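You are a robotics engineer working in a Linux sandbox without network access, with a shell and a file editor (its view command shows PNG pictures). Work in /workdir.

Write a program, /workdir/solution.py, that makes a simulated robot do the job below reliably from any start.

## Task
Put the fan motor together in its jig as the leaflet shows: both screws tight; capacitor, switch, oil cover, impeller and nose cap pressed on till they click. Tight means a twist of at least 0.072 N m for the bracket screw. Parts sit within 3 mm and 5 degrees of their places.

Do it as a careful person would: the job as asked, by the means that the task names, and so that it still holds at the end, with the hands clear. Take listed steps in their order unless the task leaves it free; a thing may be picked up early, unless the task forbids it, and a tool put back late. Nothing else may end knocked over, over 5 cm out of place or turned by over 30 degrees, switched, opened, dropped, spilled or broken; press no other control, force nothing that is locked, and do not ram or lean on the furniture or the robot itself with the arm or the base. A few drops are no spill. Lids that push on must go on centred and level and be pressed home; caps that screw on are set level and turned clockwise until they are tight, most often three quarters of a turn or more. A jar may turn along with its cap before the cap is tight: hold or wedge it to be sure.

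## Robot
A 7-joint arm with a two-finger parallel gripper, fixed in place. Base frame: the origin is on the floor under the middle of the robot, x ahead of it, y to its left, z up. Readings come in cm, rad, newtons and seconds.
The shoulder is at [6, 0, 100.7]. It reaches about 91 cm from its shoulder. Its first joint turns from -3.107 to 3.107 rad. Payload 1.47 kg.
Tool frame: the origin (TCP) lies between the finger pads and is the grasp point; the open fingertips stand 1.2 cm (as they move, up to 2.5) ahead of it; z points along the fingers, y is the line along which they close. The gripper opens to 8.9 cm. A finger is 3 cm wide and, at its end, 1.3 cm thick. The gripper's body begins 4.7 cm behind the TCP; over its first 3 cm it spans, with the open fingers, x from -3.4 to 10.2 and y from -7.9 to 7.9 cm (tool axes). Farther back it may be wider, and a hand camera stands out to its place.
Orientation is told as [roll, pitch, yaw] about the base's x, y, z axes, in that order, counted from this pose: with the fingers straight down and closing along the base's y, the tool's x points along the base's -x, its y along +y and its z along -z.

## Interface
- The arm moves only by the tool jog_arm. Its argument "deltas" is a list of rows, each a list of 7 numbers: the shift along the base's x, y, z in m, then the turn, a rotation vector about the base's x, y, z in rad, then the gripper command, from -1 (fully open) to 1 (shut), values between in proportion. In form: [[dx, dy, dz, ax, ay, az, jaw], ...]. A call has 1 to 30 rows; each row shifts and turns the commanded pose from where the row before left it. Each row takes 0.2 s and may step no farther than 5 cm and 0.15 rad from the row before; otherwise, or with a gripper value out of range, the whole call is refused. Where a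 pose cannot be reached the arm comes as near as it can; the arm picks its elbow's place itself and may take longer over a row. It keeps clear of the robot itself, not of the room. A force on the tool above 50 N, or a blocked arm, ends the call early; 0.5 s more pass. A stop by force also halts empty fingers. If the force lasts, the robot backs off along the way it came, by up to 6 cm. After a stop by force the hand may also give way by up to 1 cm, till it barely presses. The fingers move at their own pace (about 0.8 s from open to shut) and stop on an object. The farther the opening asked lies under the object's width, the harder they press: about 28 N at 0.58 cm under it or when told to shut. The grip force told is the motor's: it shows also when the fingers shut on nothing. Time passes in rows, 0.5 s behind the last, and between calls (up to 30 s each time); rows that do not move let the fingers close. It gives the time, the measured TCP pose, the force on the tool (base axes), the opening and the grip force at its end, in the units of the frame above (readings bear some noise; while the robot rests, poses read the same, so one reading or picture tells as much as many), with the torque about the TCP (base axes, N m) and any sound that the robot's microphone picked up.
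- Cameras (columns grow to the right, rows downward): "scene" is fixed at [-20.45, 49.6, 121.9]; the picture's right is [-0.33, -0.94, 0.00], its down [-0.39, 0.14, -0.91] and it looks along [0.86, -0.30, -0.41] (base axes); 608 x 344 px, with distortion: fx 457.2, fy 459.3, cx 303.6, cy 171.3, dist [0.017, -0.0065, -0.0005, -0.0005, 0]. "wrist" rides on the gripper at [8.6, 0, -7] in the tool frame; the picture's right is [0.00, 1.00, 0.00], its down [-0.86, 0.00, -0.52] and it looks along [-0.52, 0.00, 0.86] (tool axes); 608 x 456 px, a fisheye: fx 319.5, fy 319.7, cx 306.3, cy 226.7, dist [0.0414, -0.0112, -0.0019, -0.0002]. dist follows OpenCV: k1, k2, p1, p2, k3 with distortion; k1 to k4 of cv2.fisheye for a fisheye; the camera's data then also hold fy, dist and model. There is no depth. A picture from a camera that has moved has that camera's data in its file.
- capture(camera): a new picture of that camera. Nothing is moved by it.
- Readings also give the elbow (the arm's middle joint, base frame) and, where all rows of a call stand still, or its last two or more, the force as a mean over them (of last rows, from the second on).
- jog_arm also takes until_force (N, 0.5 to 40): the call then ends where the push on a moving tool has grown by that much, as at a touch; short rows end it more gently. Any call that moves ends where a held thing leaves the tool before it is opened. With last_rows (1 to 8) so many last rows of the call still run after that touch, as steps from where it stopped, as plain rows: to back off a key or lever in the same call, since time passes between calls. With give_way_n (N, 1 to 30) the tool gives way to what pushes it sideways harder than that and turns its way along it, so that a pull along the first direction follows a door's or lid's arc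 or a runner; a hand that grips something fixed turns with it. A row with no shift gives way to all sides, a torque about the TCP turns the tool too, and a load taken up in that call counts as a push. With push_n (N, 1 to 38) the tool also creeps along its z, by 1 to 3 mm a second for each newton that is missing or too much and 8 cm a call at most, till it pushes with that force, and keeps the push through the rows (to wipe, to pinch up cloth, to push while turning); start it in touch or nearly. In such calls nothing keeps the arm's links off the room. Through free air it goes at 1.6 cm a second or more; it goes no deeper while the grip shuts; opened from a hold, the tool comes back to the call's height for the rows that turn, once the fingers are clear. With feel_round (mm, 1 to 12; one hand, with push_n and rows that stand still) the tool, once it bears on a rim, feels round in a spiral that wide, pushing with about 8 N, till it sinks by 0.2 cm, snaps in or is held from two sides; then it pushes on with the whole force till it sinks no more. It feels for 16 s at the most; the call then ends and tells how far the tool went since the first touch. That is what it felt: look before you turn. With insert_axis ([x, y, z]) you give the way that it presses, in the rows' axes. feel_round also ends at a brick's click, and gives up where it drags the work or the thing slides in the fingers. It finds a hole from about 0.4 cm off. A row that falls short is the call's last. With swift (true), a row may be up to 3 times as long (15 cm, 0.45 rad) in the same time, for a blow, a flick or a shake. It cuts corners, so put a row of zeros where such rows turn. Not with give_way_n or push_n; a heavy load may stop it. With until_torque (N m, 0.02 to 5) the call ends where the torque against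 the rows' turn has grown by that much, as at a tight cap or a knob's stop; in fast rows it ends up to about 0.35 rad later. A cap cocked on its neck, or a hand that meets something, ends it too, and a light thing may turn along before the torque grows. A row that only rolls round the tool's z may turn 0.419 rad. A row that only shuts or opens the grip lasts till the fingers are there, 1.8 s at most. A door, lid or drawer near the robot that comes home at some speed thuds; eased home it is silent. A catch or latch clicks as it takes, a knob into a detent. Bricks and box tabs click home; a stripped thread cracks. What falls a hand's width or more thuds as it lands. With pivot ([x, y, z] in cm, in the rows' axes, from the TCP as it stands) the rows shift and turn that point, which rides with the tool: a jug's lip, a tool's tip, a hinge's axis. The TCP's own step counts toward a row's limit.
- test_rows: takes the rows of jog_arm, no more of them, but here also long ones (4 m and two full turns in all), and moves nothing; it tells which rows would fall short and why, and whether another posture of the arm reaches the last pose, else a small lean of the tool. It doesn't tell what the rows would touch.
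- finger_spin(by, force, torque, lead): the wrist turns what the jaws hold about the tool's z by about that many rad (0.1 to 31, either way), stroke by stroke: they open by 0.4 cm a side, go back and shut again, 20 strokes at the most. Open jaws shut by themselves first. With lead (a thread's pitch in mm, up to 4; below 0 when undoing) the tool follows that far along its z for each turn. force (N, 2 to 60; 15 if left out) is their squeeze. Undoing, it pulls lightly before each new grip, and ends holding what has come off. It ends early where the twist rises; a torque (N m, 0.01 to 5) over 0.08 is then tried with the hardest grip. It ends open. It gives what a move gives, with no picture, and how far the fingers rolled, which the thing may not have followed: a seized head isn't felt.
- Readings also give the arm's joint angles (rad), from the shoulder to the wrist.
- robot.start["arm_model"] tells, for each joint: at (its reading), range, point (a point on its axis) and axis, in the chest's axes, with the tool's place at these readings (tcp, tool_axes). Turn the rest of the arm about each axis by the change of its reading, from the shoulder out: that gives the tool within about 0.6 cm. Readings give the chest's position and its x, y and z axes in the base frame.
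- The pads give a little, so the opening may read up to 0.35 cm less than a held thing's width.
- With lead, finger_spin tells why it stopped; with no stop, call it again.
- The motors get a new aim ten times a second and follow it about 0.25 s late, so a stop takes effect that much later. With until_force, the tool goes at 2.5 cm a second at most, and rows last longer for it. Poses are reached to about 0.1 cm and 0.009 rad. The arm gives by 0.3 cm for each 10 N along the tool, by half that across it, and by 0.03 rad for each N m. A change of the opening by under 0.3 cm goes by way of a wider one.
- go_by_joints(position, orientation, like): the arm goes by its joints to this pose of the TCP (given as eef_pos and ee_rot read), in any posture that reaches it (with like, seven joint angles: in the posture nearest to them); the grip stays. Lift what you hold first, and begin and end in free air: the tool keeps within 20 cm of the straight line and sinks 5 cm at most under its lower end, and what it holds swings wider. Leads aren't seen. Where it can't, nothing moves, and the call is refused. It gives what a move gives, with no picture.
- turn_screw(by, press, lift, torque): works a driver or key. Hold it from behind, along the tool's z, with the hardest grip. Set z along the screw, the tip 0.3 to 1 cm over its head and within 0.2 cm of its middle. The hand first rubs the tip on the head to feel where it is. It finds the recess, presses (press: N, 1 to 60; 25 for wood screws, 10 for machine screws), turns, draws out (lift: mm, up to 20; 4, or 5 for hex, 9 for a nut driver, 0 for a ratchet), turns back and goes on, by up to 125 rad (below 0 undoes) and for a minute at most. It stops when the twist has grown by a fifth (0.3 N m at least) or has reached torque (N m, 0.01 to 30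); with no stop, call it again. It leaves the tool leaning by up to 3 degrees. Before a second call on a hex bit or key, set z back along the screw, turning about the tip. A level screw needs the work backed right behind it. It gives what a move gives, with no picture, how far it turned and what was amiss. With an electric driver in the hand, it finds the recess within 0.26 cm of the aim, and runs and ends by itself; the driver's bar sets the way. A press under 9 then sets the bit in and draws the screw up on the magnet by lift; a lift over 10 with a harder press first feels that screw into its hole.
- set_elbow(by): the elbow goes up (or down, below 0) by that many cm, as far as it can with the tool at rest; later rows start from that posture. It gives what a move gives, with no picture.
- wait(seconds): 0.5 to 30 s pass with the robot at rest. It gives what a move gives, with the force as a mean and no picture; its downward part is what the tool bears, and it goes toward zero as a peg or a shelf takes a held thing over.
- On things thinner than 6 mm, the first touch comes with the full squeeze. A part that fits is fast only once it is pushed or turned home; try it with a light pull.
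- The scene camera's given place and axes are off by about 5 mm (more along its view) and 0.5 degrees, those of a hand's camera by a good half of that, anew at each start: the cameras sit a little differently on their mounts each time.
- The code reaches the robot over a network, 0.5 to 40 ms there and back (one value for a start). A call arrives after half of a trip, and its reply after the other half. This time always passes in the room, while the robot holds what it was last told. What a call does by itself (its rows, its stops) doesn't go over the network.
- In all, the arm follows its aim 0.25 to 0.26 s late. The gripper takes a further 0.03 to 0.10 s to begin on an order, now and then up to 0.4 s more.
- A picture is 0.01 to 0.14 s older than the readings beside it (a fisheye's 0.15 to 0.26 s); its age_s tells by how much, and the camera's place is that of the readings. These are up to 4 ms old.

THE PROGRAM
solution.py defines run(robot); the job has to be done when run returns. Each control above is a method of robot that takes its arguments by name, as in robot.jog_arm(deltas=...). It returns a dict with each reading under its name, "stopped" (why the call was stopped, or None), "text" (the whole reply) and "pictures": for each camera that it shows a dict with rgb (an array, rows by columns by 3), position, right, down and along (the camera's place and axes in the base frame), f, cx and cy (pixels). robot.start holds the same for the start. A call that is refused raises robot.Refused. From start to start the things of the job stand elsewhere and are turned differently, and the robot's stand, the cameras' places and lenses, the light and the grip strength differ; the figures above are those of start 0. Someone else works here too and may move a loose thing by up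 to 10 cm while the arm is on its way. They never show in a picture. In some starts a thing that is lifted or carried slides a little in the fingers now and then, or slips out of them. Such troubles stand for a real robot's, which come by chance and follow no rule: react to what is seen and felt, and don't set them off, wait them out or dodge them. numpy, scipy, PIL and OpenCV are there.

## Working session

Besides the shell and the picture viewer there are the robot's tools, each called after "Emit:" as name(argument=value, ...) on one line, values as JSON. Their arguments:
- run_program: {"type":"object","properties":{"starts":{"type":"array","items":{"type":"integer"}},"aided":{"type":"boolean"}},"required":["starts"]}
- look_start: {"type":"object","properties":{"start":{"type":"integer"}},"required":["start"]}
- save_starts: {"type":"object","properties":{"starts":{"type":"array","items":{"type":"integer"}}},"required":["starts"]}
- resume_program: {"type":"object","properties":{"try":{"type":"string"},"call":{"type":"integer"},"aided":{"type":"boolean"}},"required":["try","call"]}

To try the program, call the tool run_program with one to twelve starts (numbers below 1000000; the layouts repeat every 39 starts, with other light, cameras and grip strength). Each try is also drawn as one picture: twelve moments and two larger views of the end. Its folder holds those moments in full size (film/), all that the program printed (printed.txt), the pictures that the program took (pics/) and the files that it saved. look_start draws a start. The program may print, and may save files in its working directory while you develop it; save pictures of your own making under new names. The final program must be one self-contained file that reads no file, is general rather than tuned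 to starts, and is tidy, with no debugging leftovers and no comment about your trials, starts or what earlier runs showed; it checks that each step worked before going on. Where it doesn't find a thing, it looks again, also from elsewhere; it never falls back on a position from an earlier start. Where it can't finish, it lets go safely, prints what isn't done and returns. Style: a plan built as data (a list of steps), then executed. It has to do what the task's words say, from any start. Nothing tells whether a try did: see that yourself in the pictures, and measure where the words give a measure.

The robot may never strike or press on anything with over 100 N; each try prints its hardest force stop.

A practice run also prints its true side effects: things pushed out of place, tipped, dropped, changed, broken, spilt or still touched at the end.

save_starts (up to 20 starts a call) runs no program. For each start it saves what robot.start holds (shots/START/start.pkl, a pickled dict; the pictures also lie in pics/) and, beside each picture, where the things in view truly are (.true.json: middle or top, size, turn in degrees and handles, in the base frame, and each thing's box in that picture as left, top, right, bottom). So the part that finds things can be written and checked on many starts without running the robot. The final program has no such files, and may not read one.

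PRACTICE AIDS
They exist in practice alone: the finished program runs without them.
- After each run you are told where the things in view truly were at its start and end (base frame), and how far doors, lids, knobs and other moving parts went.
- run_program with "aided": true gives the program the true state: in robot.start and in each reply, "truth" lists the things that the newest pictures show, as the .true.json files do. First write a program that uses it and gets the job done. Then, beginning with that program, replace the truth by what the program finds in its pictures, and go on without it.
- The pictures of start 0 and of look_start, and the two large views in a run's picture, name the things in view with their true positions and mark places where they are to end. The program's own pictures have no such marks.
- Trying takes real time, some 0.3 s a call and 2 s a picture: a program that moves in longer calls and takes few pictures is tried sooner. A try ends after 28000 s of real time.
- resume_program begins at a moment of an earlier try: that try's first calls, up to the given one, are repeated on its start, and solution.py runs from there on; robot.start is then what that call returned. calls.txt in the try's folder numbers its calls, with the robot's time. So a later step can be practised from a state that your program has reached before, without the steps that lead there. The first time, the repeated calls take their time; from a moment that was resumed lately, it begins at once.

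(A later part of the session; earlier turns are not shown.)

```bash
cd /workdir; cat src/10_geometry.py src/20_kit.py src/30_arm.py
```

```text
"""Puts the fan motor together in its jig.

Lengths are in cm, angles in rad, and poses are 4 x 4 matrices in the robot's base frame.
"""

from contextlib import suppress
from dataclasses import dataclass
from functools import cache, cached_property
from itertools import product
from operator import itemgetter

import cv2
import numpy as np
from scipy.spatial import cKDTree
from scipy.spatial.transform import Rotation

EX, EY, EZ = np.eye(3)
DEG = np.pi / 180
first = itemgetter(0)


class Trouble(Exception):
    """Something did not go as it should."""


class NoWay(Trouble):
    """A move cannot be made."""


# ---------------------------------------------------------------- geometry

def norm(v):
    return np.linalg.norm(v, axis=-1)


def unit(v):
    v = np.asarray(v, float)
    return v / (norm(v)[..., None] + 1e-12)


def cross(a, b):
    a, b = np.asarray(a), np.asarray(b)
    return a[..., [1, 2, 0]] * b[..., [2, 0, 1]] - a[..., [2, 0, 1]] * b[..., [1, 2, 0]]


def turn(vector):
    vector = np.asarray(vector, float)
    return Rotation.from_rotvec(vector.reshape(-1, 3)).as_matrix().reshape(vector.shape + (3,))


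def turn_between(a, b):
    """The rotation vector that takes the axes of pose a to those of pose b."""
    return Rotation.from_matrix(b[..., :3, :3] @ a[..., :3, :3].swapaxes(-1, -2)).as_rotvec()


def shortest_turn(a, b):
    """The rotation matrix that takes direction a to direction b."""
    a, b = unit(a), unit(b)
    axis = cross(a, b)
    return turn(np.arctan2(norm(axis), a @ b) * (unit(axis) if norm(axis) > 1e-6 else EX))


def wrap(angle, period=2 * np.pi):
    return (angle + period / 2) % period - period / 2


def pose(place=(0, 0, 0), axes=np.eye(3), yaw=0.0):
    """A pose, or a stack of poses: the axes turned about the vertical and set at a place."""
    place, axes = np.asarray(place, float), turn(np.multiply.outer(yaw, EZ)) @ axes
    m = np.zeros(np.broadcast_shapes(place.shape[:-1], axes.shape[:-2]) + (4, 4))
    m[..., :3, :3], m[..., :3, 3], m[..., 3, 3] = axes, place, 1
    return m


def inverse(m):
    return np.linalg.inv(m)


def apply(m, points):
    points = np.asarray(points)
    if points.ndim == 1:
        return m[..., :3, :3] @ points + m[..., :3, 3]
    return points @ m[..., :3, :3].swapaxes(-1, -2) + m[..., None, :3, 3]


def shifted(m, by):
    return pose(m[..., :3, 3] + by, m[..., :3, :3])


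def nudged(m, step, about):
    """The pose m after a shift by step[:3] and a turn by step[3:] about a point."""
    r = turn(step[3:])
    return pose(about + r @ (m[:3, 3] - about) + step[:3], r @ m[:3, :3])


def between(a, b, shares):
    """Poses on the straight way from pose a to pose b."""
    return pose(a[:3, 3] + np.outer(shares, b[:3, 3] - a[:3, 3]), turn(np.outer(shares, turn_between(a, b))) @ a[:3, :3])


def heading(m):
    return np.arctan2(m[..., 1, 0], m[..., 0, 0])


def ring(angles):
    return np.stack([np.cos(angles), np.sin(angles), np.zeros_like(angles)], -1)


def fractions(length, spacing):
    count = max(1, round(length / spacing))
    return (np.arange(count) + 0.5) / count


def span(a, b, spacing):
    return np.linspace(a, b, int(np.ceil(abs(b - a) / spacing)) + 1)


def lattice(*axes):
    return np.stack(np.meshgrid(*axes, indexing="ij"), -1).reshape(-1, len(axes))


def mirrored(boxes, axis=0):
    """The boxes and their mirror images."""
    boxes = np.array(boxes, float).reshape(-1, 3, 2)
    other = boxes.copy()
    other[:, axis] = -boxes[:, axis, ::-1]
    return np.concatenate([boxes, other]).reshape(-1, 6).tolist()


class Shape:
    """A solid of boxes (x0, x1, y0, y1, z0, z1), rods along z (x, y, radius, z0, z1), balls (z, radius)
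    and thin sheets (their outlines). Bores are rods that only add edges, lumps are rods without edges."""

    def __init__(self, boxes=(), rods=(), bores=(), lumps=(), balls=(), sheets=()):
        self.boxes = np.array(boxes, float).reshape(-1, 3, 2)
        self.rods, self.crisp = np.array([*rods, *lumps], float).reshape(-1, 5), rods
        self.bores, self.balls, self.sheets = bores, balls, sheets

    def distance(self, points):
        """The signed distance of points from the solid, sheets apart."""
        p = points[..., None, :]
        x, y, radius, z0, z1 = self.rods.T
        beyond = [np.maximum(self.boxes[:, :, 0] - p, p - self.boxes[:, :, 1]),
                  np.stack([np.hypot(p[..., 0] - x, p[..., 1] - y) - radius,
                            np.maximum(z0 - p[..., 2], p[..., 2] - z1)], -1)]
        found = [norm(d.clip(0)) + d.max(-1).clip(None, 0) for d in beyond]
        return np.concatenate(found + [norm(p - z * EZ) - r for z, r in self.balls], -1).min(-1)

    def hides(self, points, eye):
        """Which of the points does the solid hide from the eye?"""
        p = points[:, None, :]
        d = np.where(np.abs(eye - p) < 1e-9, 1e-9, eye - p)
        a, b = (self.boxes[:, :, 0] - p) / d, (self.boxes[:, :, 1] - p) / d
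        hidden = (np.minimum(a, b).max(-1).clip(0) < np.maximum(a, b).min(-1).clip(None, 1)).any(1)
        off, flat = p[..., :2] - self.rods[:, :2], d[..., :2]
        aa, ab = (flat ** 2).sum(-1), (off * flat).sum(-1)
        root = np.sqrt((ab ** 2 - aa * ((off ** 2).sum(-1) - self.rods[:, 2] ** 2)).clip(0))
        a, b = (self.rods[:, 3] - p[..., 2]) / d[..., 2], (self.rods[:, 4] - p[..., 2]) / d[..., 2]
        hidden |= (np.maximum((-ab - root) / aa, np.minimum(a, b)).clip(0)
                   < np.minimum((-ab + root) / aa, np.maximum(a, b)).clip(None, 1)).any(1)
        p, d = p[:, 0], d[:, 0]
        for z, radius in self.balls:
            nearest = (((z * EZ - p) * d).sum(1) / (d * d).sum(1)).clip(0, 1)
            hidden |= norm(p + nearest[:, None] * d - z * EZ) < radius
        for outline in self.sheets:
            middle = outline.mean(0)
            normal = np.linalg.svd(outline - middle)[2][2]
            meet = p + (((middle - p) @ normal) / (d @ normal))[:, None] * d
            sides = cross(np.roll(outline, -1, 0) - outline, meet[:, None] - outline) @ normal
            hidden |= ((sides > 0).all(1) | (sides < 0).all(1)) & (((meet - p) * unit(d)).sum(1) > 0.4)
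        return hidden

    @cache
    def creases(self, spacing):
        found = []
        for box, axis, sj, sk in product(self.boxes, range(3), (0, 1), (0, 1)):
            j, k = (axis + 1) % 3, (axis + 2) % 3
            length = box[axis, 1] - box[axis, 0]
            along = box[axis, 0] + length * fractions(length, spacing)
            p, out = np.empty((len(along), 3)), np.zeros(3)
            p[:, axis], p[:, j], p[:, k] = along, box[j, sj], box[k, sk]
            out[j], out[k] = 2 * sj - 1, 2 * sk - 1
            found.append((p, np.eye(3)[axis], out))
        for rounds, sign in ((self.crisp, 1), (self.bores, -0.2)):
            for x, y, radius, z0, z1 in rounds:
                out = ring(2 * np.pi * fractions(max(2 * np.pi * radius, 8 * spacing), spacing))
                found += [(out * radius + (x, y, z), cross(EZ, out), out * sign + EZ * up)
                          for z, up in ((z0, -1), (z1, 1))]
        for outline in self.sheets:
            found += [(a + fractions(norm(b - a), spacing)[:, None] * (b - a), unit(b - a), 0 * EZ)
                      for a, b in zip(outline[:-1], outline[1:])]
        return self._joined(found)

    @staticmethod
    def _joined(found):
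        return [np.concatenate([np.broadcast_to(f[i], f[0].shape) for f in found]) for i in range(3)]

    def edges(self, eye, spacing):
        """Points on the edges and outlines that the eye sees, and the edges' directions there."""
        found = [self.creases(spacing)]
        for x, y, radius, z0, z1 in self.crisp:
            towards = np.arctan2(eye[1] - y, eye[0] - x)
            half = np.arccos(min(1, radius / (np.hypot(eye[0] - x, eye[1] - y) + 1e-9)))
            heights = z0 + (z1 - z0) * fractions(z1 - z0, spacing)
            found += [(out * radius + (x, y, 0) + heights[:, None] * EZ, EZ, out)
                      for out in ring(towards + np.array([-half, half]))]
        for z, radius in self.balls:
            ray = eye - z * EZ
            sine = min(1, radius / norm(ray))
            round_it = ring(2 * np.pi * fractions(2 * np.pi * radius, spacing)) @ shortest_turn(EZ, ray).T
            out = round_it * np.sqrt(1 - sine ** 2) + unit(ray) * sine
            found.append((out * radius + z * EZ, cross(unit(ray), round_it), out))
        points, tangents, out = self._joined(found)
        seen = ~self.hides(points + 0.02 * out, eye)
        return points[seen], tangents[seen], out[seen]

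    @cache
    def skin(self, spacing):
        """Points spread over the surface, corners and rims included."""
        def circle(radius, x, y, z):
            count = max(2 * np.pi * radius, 6 * spacing) if radius > 0 else 0
            return ring(2 * np.pi * fractions(count, spacing)) * radius + (x, y, z)

        found = []
        for box in self.boxes:
            p = lattice(*[span(*side, spacing) for side in box])
            found.append(p[((p == box[:, 0]) | (p == box[:, 1])).any(1)])
        for x, y, radius, z0, z1 in self.rods:
            found += [circle(radius, x, y, z) for z in span(z0, z1, spacing)]
            found += [circle(r, x, y, z) for r in span(0, radius, spacing)[:-1] for z in (z0, z1)]
        for z, radius in self.balls:
            found += [circle(radius * np.sin(a), 0, 0, z + radius * np.cos(a))
                      for a in span(0, np.pi, spacing / radius)]
        for outline in self.sheets:
            rim = np.concatenate([np.linspace(a, b, int(norm(b - a) / spacing) + 2)[:-1]
                                  for a, b in zip(outline, np.roll(outline, -1, 0))])
            found += [rim + t * (outline.mean(0) - rim) for t in span(0, 0.97, spacing / 3)]
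        points = np.concatenate(found)
        return points[self.distance(points) > -0.02]

    @cached_property
    def pieces(self):
        """Clouds of points whose convex hulls make up the shape."""
        circle = ring(np.arange(12) * 30 * DEG)
        return ([lattice(*box) for box in self.boxes] + list(self.sheets)
                + [np.r_[circle * r + (x, y, z0), circle * r + (x, y, z1)] for x, y, r, z0, z1 in self.rods]
                + [Shape(balls=[ball]).skin(0.5) for ball in self.balls])


# ---------------------------------------------------------------- the kit

TABLE = 74.0
BENCH_FRONT, BENCH_RIGHT = -11.4, 30.0

# Each colour is a stretch in (log red/green, log blue/green), counted from the bench top's, and its spread.
PALETTE = {
    "bench": ((-0.02, -0.02), (0.01, 0.0), 0.03),
    "grey": ((0.11, 0.07), (0.2, 0.12), 0.035),
    "wood": ((0.3, -0.12), (0.47, -0.33), 0.055),
    "copper": ((0.35, 0.02), (0.8, -0.35), 0.07),
    "brass": ((0.22, -0.4), (0.5, -1.5), 0.11),
    "red": ((0.65, 0.05), (2.2, 0.1), 0.08),
    "blue": ((-0.05, 0.35), (-0.6, 1.0), 0.1),
    "teal": ((-0.22, 0.09), (-1.4, 0.09), 0.04),
    "green": ((-0.15, -0.25), (-0.5, -0.7), 0.09),
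}


@dataclass(eq=False)
class Kind:
    """What a kind of thing looks like and how it can lie."""
    shape: Shape
    colours: tuple = ()
    downs: tuple = ((0, 0, -1),)    # its own directions that can point down when it rests, the commonest first
    folds: int = 1                  # how many ways round its z are alike; 0 for a round thing
    reversible: bool = False        # the same upside down
    marks: tuple = ()               # spots of another colour
    tinted: Shape = None            # the pieces that have the colours, if not all have them

    @cached_property
    def middle(self):
        return EZ * (self.tinted or self.shape).skin(0.1)[:, 2].mean()

    @cached_property
    def size(self):
        return norm(self.shape.skin(0.3) - self.middle).max()

    @cached_property
    def probes(self):
        """Points on the thing, and points just outside it."""
        shape = self.tinted or self.shape
        chance, skin = np.random.default_rng(0), shape.skin(0.1)
        for x, y, radius, _, _ in shape.bores:
            skin = skin[np.hypot(skin[:, 0] - x, skin[:, 1] - y) > radius * (radius > 0.5)]
        around = chance.uniform(skin.min(0) - 0.7, skin.max(0) + 0.7, (6000, 3))
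        away = cKDTree(skin).query(around)[0]
        around = around[(away > 0.3) & (away < 0.7) & (shape.distance(around) > 0)]
        return chance.choice(skin, 140, replace=False).astype(np.float32), around[:140].astype(np.float32)


def corner_screws(x, y, top):
    return [(sx * (x - 0.6), sy * (y - 0.6), 0.26, top - 0.05, top + 0.02) for sx in (-1, 1) for sy in (-1, 1)]


def pair(x, y, radius, z0, z1, middle=0.0):
    return [(middle - x, y, radius, z0, z1), (middle + x, y, radius, z0, z1)]


def tube(radius, bore, height):
    return Shape(rods=[(0, 0, radius, 0, height)], bores=[(0, 0, bore, 0, height)])


UPRIGHT, UPENDED, SIDEWAYS = (0, 0, -1), (0, 0, 1), (0, -1, 0)
BLADE = np.array([(1.5, 0.9, 1.1), (3.4, 2.6, 1.17), (4.38, 3.04, 1.14), (5.7, 2.5, 1.06), (6.57, 0.93, 0.76),
                  (6.57, -0.93, 0.53), (5.7, -2.5, 0.33), (4.38, -3.04, 0.2), (3.4, -2.6, 0.19), (1.5, -0.9, 0.2)])

JIG = Kind(Shape([(-6.98, 6.98, -6.47, 6.47, 0, 1.2)] + mirrored([
    (1.38, 6, 2.36, 3.24, 1.2, 1.8), (5.14, 6, -3.25, 2.36, 1.2, 1.8), (4.02, 5.14, -3.25, -2.35, 1.2, 1.8)]),
    bores=corner_screws(6.98, 6.47, 1.2)))
HOLDER = Kind(Shape([(-7.52, 7.52, -2.27, 2.27, 0, 2.07)], pair(2.15, 0, 0.36, 2.07, 3.04, 2.64),
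                    [(-4.52, 0, 0.55, 0, 2.07)] + corner_screws(7.5, 2.25, 2.07)))
STRIP = Kind(Shape([(-6.02, 6.02, -1.52, 1.52, 0, 1.17)], bores=corner_screws(6, 1.5, 1.17)
                   + pair(0.7, 0, 0.21, 0, 1.17, -2.73) + pair(0.5, 0, 0.21, 0, 1.17, 3.15)))
SCREWDRIVER = Kind(Shape(rods=[(0, 0, 1.53, 1.9, 5.4), (0, 0, 1.17, 7.5, 9.8), (0, 0, 0.29, 9.8, 19.4)],
                         lumps=[(0, 0, 1.35, 5.4, 7.5)], balls=[(1.45, 1.5)]),
                   ("green",), (SIDEWAYS,), 0, marks=(((0, 0, 4), "grey"), ((0, 0, 13), "grey"), ((0, 0, 17), "grey")),
                   tinted=Shape(rods=[(0, 0, 1.3, 0.2, 1.9), (0, 0, 1.17, 7.5, 9.7)]))
FOOT = Kind(Shape(
    [(-4.98, 4.98, -2.19, 2.19, 0, 1.21), (-1.67, 1.67, -5.37, -2.19, 0, 0.42), (-1.52, 1.52, -5.31, -3.68, 0.42, 1.28),
     (-1.18, 1.18, 2.19, 5.38, 0, 0.42), (-1.12, 1.12, 3.81, 5.38, 0.42, 1.28)],
    pair(4, 0, 0.59, 1.97, 5.59) + pair(4, 0, 0.86, 1.21, 1.97),
    [(0, 0, 0.94, 0.4, 1.21)] + pair(4, 0, 0.23, 4, 5.59) + pair(0.71, -4.5, 0.22, 0.6, 1.28)
    + pair(0.5, 4.6, 0.22, 0.6, 1.28)),
    ("grey", "brass"), (UPRIGHT, (0, 0.63, 0.78), (0, -0.63, 0.78)), marks=(((0, 4.6, 1), "brass"), ((0, -4.5, 1), "grey")))
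CAPACITOR = Kind(Shape([(-1.68, 1.68, -0.71, 0.71, 0.68, 3.17)], pair(0.7, 0, 0.08, 0, 0.68)),
                 ("grey",), (SIDEWAYS, (1, 0, 0), UPENDED), 2, marks=(((-0.7, 0, 0.2), "speck"), ((0.7, 0, 0.2), "speck")))
SWITCH = Kind(Shape([(-1, 1, -0.75, 0.75, 0.68, 2.67)], pair(0.5, 0, 0.08, 0, 0.68) + [(0, 0, 0.31, 2.67, 3.17)]),
              ("brass",), (SIDEWAYS, (1, 0, 0)), 2,
              marks=(((0, 0, 3), "grey"), ((-0.5, 0, 0.2), "speck"), ((0.5, 0, 0.2), "speck")))
PLAIN_BUSH = Kind(tube(0.87, 0.55, 1.6), ("brass",), (UPRIGHT, SIDEWAYS), 0, True)
STATOR = Kind(Shape(rods=[(0, 0, 2.79, 0.47, 3.06)] + pair(4, 0, 0.94, 0.47, 3.0), lumps=[(0, 0, 2.3, 0, 3.55)],
                    bores=pair(4, 0, 0.72, 0.47, 3.0) + [(0, 0, 1.5, 0.3, 3.25)]),
              ("grey", "copper"), (UPRIGHT, SIDEWAYS), 2, True, (((0, 2.1, 3.3), "copper"), ((0, -2.1, 3.3), "copper")))
ROTOR = Kind(Shape(rods=[(0, 0, 0.5, 0, 1.63), (0, 0, 1.35, 1.63, 3.84), (0, 0, 0.49, 3.84, 7.32),
                         (0, 0, 0.29, 7.32, 10.6)]), ("grey",), (UPRIGHT, SIDEWAYS, (0, -1, 0.157)), 0)
SPACER = Kind(tube(0.8, 0.53, 1.02), ("red",), (UPRIGHT, SIDEWAYS), 0, True)
TOP_BRACKET = Kind(Shape([(-5, 5, -1.5, 1.5, 0.55, 1.33)], lumps=pair(4, 0, 0.9, 0, 0.55),
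                         bores=[(0, 0, 0.91, 0.55, 1.33)] + pair(4, 0, 0.32, 0.55, 1.33)),
                   ("grey",), (UPRIGHT, UPENDED, SIDEWAYS), 2)
SCREW = Kind(Shape(rods=[(0, 0, 0.24, 0, 1.63), (0, 0, 0.44, 1.63, 1.99)]),
             ("speck",), (UPRIGHT, UPENDED, (0, -1, -0.123)), 0)
FLANGED_BUSH = Kind(Shape(rods=[(0, 0, 0.84, 0, 0.9), (0, 0, 1.25, 0.9, 1.71)], bores=[(0, 0, 0.54, 0, 1.71)]),
                    ("brass",), (UPRIGHT, UPENDED, SIDEWAYS, (0, -1, -0.45)), 0)
OIL_COVER = Kind(Shape(rods=[(0, 0, 1.6, 0, 1.22)], bores=[(0, 0, 0.53, 0.85, 1.22), (0, 0, 1.32, 0, 0.85)]),
                 ("blue",), (UPRIGHT, UPENDED, SIDEWAYS), 0)
IMPELLER = Kind(Shape(rods=[(0, 0, 1.6, 0, 2.18)], bores=[(0, 0, 0.37, 0, 2.18)],
                      sheets=[BLADE @ turn(EZ * a * DEG).T for a in (0, 120, 240)]), ("teal",), (UPRIGHT, UPENDED), 3)
NOSE_CAP = Kind(Shape(rods=[(0, 0, 1.11, 0, 1.1)], balls=[(1.08, 1.06)]), ("grey",), (UPRIGHT, SIDEWAYS), 0)

FIXTURES = {"jig": (JIG, (0, 0)), "holder": (HOLDER, (17.535, 9.99)), "strip": (STRIP, (16.53, 4.29))}

# The loose things, in the order in which they are looked for: a found one explains its part of the pictures.
LOOSE = {"impeller": IMPELLER, "oil cover": OIL_COVER, "spacer": SPACER, "foot bracket": FOOT,
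         "screwdriver": SCREWDRIVER, "stator": STATOR, "top bracket": TOP_BRACKET, "rotor": ROTOR,
         "flanged bush": FLANGED_BUSH, "plain bush": PLAIN_BUSH, "switch": SWITCH, "capacitor": CAPACITOR, "nose cap": NOSE_CAP,
         "first screw": SCREW, "second screw": SCREW}


# ---------------------------------------------------------------- the arm and its hand

WIDE_OPEN = 8.85
LENS = pose((8.6, 0, -7), turn(-31.2 * DEG * EY) @ turn(90 * DEG * EZ))


def fingertip(opening):
    """How far the fingertips stand ahead of the TCP."""
    return np.sqrt(5.5 ** 2 - (opening / 2 - 0.9035) ** 2) - 3.004


def aimed(bearing, tilt):
    """Tool axes with the camera's side towards a bearing and the fingers leaning that way by a tilt."""
    return turn(np.multiply.outer(bearing, EZ)) @ turn(np.multiply.outer(tilt, -EY)) @ np.diag([1.0, -1, -1])


@cache
def fingers(opening):
    side, tip = opening / 2, fingertip(opening)
    return Shape(mirrored([(-1.52, 1.52, side, side + 1.3, tip - 1.3, tip),
                           (-1.52, 1.52, side, side + 1.7, tip - 3.8, tip - 1.3),
                           (-1.52, 1.52, side + 0.3, min(side + 4.3, 4.9 + 0.68 * side), tip - 7, tip - 3.8)], axis=1))


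PALM = Shape([(-3.5, 3.5, -6.3, 6.3, -15, -4.6), (3.5, 11.1, -2.8, 2.8, -14, -6.5), (-6, -3.5, -2, 2, -13.5, -9.8)],
             [(0, 0, 4.3, -28, -15)])
JOINT = Shape(balls=[(0, 5.7)])


@cache
def hand_points(opening):
    """Points on the hand, in the tool's axes."""
    return np.concatenate([fingers(opening).skin(0.5), PALM.skin(1.3)]).astype(np.float32)


class Chain:
    """The arm's kinematics. Solutions twist the upper arm and the forearm as little as they can;
    where the last joint would meet its stop, the elbow swings to the left, away from the door."""

    ROLLS = -2.7, 2.45

    def __init__(self, start):
        model = start["arm_model"]
        chest = pose(start["chest position"], np.transpose(start["chest axes"]))
        self.home, self.range = np.array(model["at"]), np.array(model["range"])
        self.points, self.axes = apply(chest, model["point"]), unit(model["axis"]) @ chest[:3, :3].T
        self.tool = chest @ pose(model["tcp"], np.transpose(model["tool_axes"]))
        self.shoulder = self.points[0]

    def forward(self, joints):
        """The tool's poses, and the joints' places and axes, for rows of joint angles."""
        frame, points, axes = np.tile(np.eye(4), (len(joints), 1, 1)), [], []
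        for point, axis, angle in zip(self.points, self.axes, (joints - self.home).T):
            points.append(apply(frame, point))
            axes.append(frame[:, :3, :3] @ axis)
            r = turn(np.outer(angle, axis))
            frame = frame @ pose(point - r @ point, r)
        return frame @ self.tool, np.stack(points, 1), np.stack(axes, 1)

    def guess(self, tools):
        """Rough joint angles for tool poses, with the elbow up."""
        wrist = apply(tools, -25 * EZ) - self.shoulder
        bearing = np.arctan2(wrist[:, 1], wrist[:, 0])
        lift = ((norm(wrist[:, :2]) - 33) / 32).clip(-0.2, 1.2)
        ahead, left, up = (turn(np.outer(-bearing, EZ)) @ tools[:, :3, 2:3])[..., 0].T
        below = -ahead * np.cos(lift) - up * np.sin(lift)
        bend = np.copysign(np.arcsin(np.hypot(left, below).clip(0, 1)), below)
        twist = np.arctan2(left * np.sign(bend), np.abs(below) + 0.1)
        joints = np.c_[bearing, 0.4 + 0.3 * lift, 0 * lift, 2.4 - 0.7 * lift, twist, bend, 0 * lift]
        roll = self.forward(joints)[0][:, :3, :2].swapaxes(1, 2) @ tools[:, :3, :2]
        joints[:, 6] = np.arctan2(roll[:, 1, 0] - roll[:, 0, 1], roll[:, 0, 0] + roll[:, 1, 1])
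        return joints

    def solve(self, tools, seed=None):
        """Joint angles for a stack of tool poses, and which of them the arm reaches."""
        joints = self.guess(tools) if seed is None else np.zeros((len(tools), 7)) + seed
        busy, miss, liked = np.arange(len(tools)), np.ones(len(tools)), np.eye(7)[6] * self.ROLLS[1]
        for _ in range(30):
            if seed is None:
                joints[joints[:, 6] < self.ROLLS[0], 6] += 2 * np.pi
            reached, points, axes = self.forward(joints[busy])
            error = np.c_[(tools[busy, :3, 3] - reached[:, :3, 3]) / 30, turn_between(reached, tools[busy])]
            slope = np.concatenate([cross(axes, reached[:, None, :3, 3] - points) / 30, axes], 2)
            springs = np.array([0, 0, 8e-4, 0, 1.5e-4, 0, 0]) + np.outer(joints[busy, 6] > self.ROLLS[1], liked) * 2e-3
            pull = slope @ error[..., None] + (springs * (liked - joints[busy]))[..., None]
            step = np.linalg.solve(slope @ slope.swapaxes(1, 2) + (springs[..., None] + 3e-4) * np.eye(7), pull)[..., 0]
            size = np.abs(step).max(1)
            joints[busy] += step * np.minimum(1, 0.4 / (size + 1e-9))[:, None]
            miss[busy] = norm(error)
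            busy = busy[size > 4e-3]
            if not len(busy):
                break
        return joints, (miss < 8e-3) & (joints[:, 3] > 0.5) & (self.leeway(joints) > 0.06)

    def leeway(self, joints):
        return np.minimum(joints - self.range[:, 0], self.range[:, 1] - joints).min(1)

    def strains(self, tools, seed=None):
        """Joint angles for tool poses, and how awkward they are; without end where they leave no room to move."""
        joints, reached = self.solve(tools, seed)
        _, _, upper, elbow, fore, bend, roll = np.abs(joints).T
        easy = reached & (self.leeway(joints) > 0.18) & (elbow > 0.72) & (upper < 0.8) & (fore < 2.1) & (roll < 2.75)
        strain = 0.03 * roll + upper + 2 * (np.abs(elbow - 1.9) - 0.8).clip(0) + 4 * (0.9 - elbow).clip(0) + (0.25 - bend).clip(0)
        return joints, np.where(easy, strain, np.inf)

    def link_points(self, joints):
        """Points on the wrist, the elbow and the forearm, which bulges to one side at the wrist."""
        _, points, axes = self.forward(joints)
        wrist, elbow, along, bulge = points[:, 5], points[:, 3], axes[:, 4], points[:, 5] - 5.2 * axes[:, 5]
        middles = np.stack([wrist, bulge - along, bulge - 6 * along, bulge - 11 * along, wrist - 16 * along, elbow], 1)
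        return (middles[:, :, None] + JOINT.skin(2.5)).reshape(len(joints), -1, 3)


class Arm:
    """Moves the arm and keeps its last readings."""

    READINGS = np.diag([-1.0, 1, -1])

    def __init__(self, robot):
        self.robot, self.chain, self.reply = robot, Chain(robot.start), robot.start
        self.aim, self.jaw, self.clicks = self.tool, -1.0, 0

    @property
    def tool(self):
        return pose(self.reply["eef_pos"], Rotation.from_euler("xyz", self.reply["ee_rot"]).as_matrix() @ self.READINGS)

    @property
    def joints(self):
        return np.array(self.reply["joint angles"])

    @property
    def opening(self):
        return self.reply["gripper_width"]

    def call(self, control, **arguments):
        """Works a control. Tells whether it ended at the force or the torque that was asked."""
        try:
            self.reply = getattr(self.robot, control)(**arguments)
        except self.robot.Refused as refusal:
            raise NoWay(f"the robot refused: {refusal}") from None
        self.clicks += any(line.startswith("heard") and ("snap" in line or "click" in line)
                           for line in self.reply["text"].splitlines())
        stopped = self.reply["stopped"]
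        if stopped:
            self.aim = self.tool
            if "asked" not in stopped:
                raise Trouble(stopped)
        return bool(stopped)

    def jog(self, goal, step=3.0, twist_step=0.14, **guards):
        """Moves in a straight line. Tells whether a guard ended the move."""
        shift, twist = goal[:3, 3] - self.aim[:3, 3], turn_between(self.aim, goal)
        count = int(max(1, np.ceil(norm(shift) / step), np.ceil(norm(twist) / twist_step)))
        rows = [[*(shift / count / 100).tolist(), *(twist / count).tolist(), self.jaw]] * count
        for row in range(0, count, 30):
            if self.call("jog_arm", deltas=rows[row:row + 30], **guards):
                return True
        self.aim = goal
        return False

    def trim(self, goal, tolerance=0.04, tries=3):
        """Takes out what the arm misses a pose by."""
        for _ in range(tries):
            miss = goal[:3, 3] - self.tool[:3, 3]
            if np.abs(miss).max() < tolerance or norm(miss) > 0.5:
                break
            self.jog(shifted(self.aim, miss))
        self.aim = goal

    def swing(self, goal, joints, halvings=3):
        """Moves by the joints. A wide way, or one that the robot refuses, is taken by halves, at last straight."""
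        way = np.linspace(self.joints, joints, 9)
        tools = self.chain.forward(way)[0]
        places, angles = tools[:, :3, 3], Rotation.from_matrix(goal[:3, :3] @ self.READINGS).as_euler("xyz")
        aside = places - np.linspace(places[0], places[-1], 9)
        if norm(aside).max() < 16 and places[:, 2].min() > places[[0, -1], 2].min() - 4:
            with suppress(NoWay):
                self.call("go_by_joints", position=goal[:3, 3].tolist(), orientation=angles.tolist(), like=joints.tolist())
                self.aim = goal
                return
        if halvings:
            self.swing(tools[4], way[4], halvings - 1)
            self.swing(goal, joints, halvings - 1)
        else:
            self.jog(goal, 2.0)

    def grip(self, opening):
        """Opens the fingers so far; at zero they squeeze."""
        self.jaw = float(np.clip(1 - (opening + 0.05) / 4.45, -1, 1)) if opening else 1.0
        self.call("jog_arm", deltas=[[0.0] * 6 + [self.jaw]])

    def ratchet(self, angle, strokes):
        """Shuts the fingers, rolls the hand, opens them as before and rolls back, so many times."""
        roll = np.r_[0, 0, 0, self.aim[:3, 2] * angle / 4]
        rows = [[*(roll * way).tolist(), jaw] for sign, jaw in ((1, 1.0), (-1, self.jaw)) for way in (0, *[sign] * 4)]
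        for done in range(0, strokes, 3):
            self.call("jog_arm", deltas=rows * min(3, strokes - done))

    def picture(self, camera="wrist"):
        self.call("wait", seconds=0.5)
        return self.robot.capture(camera=camera)["pictures"][camera]
```

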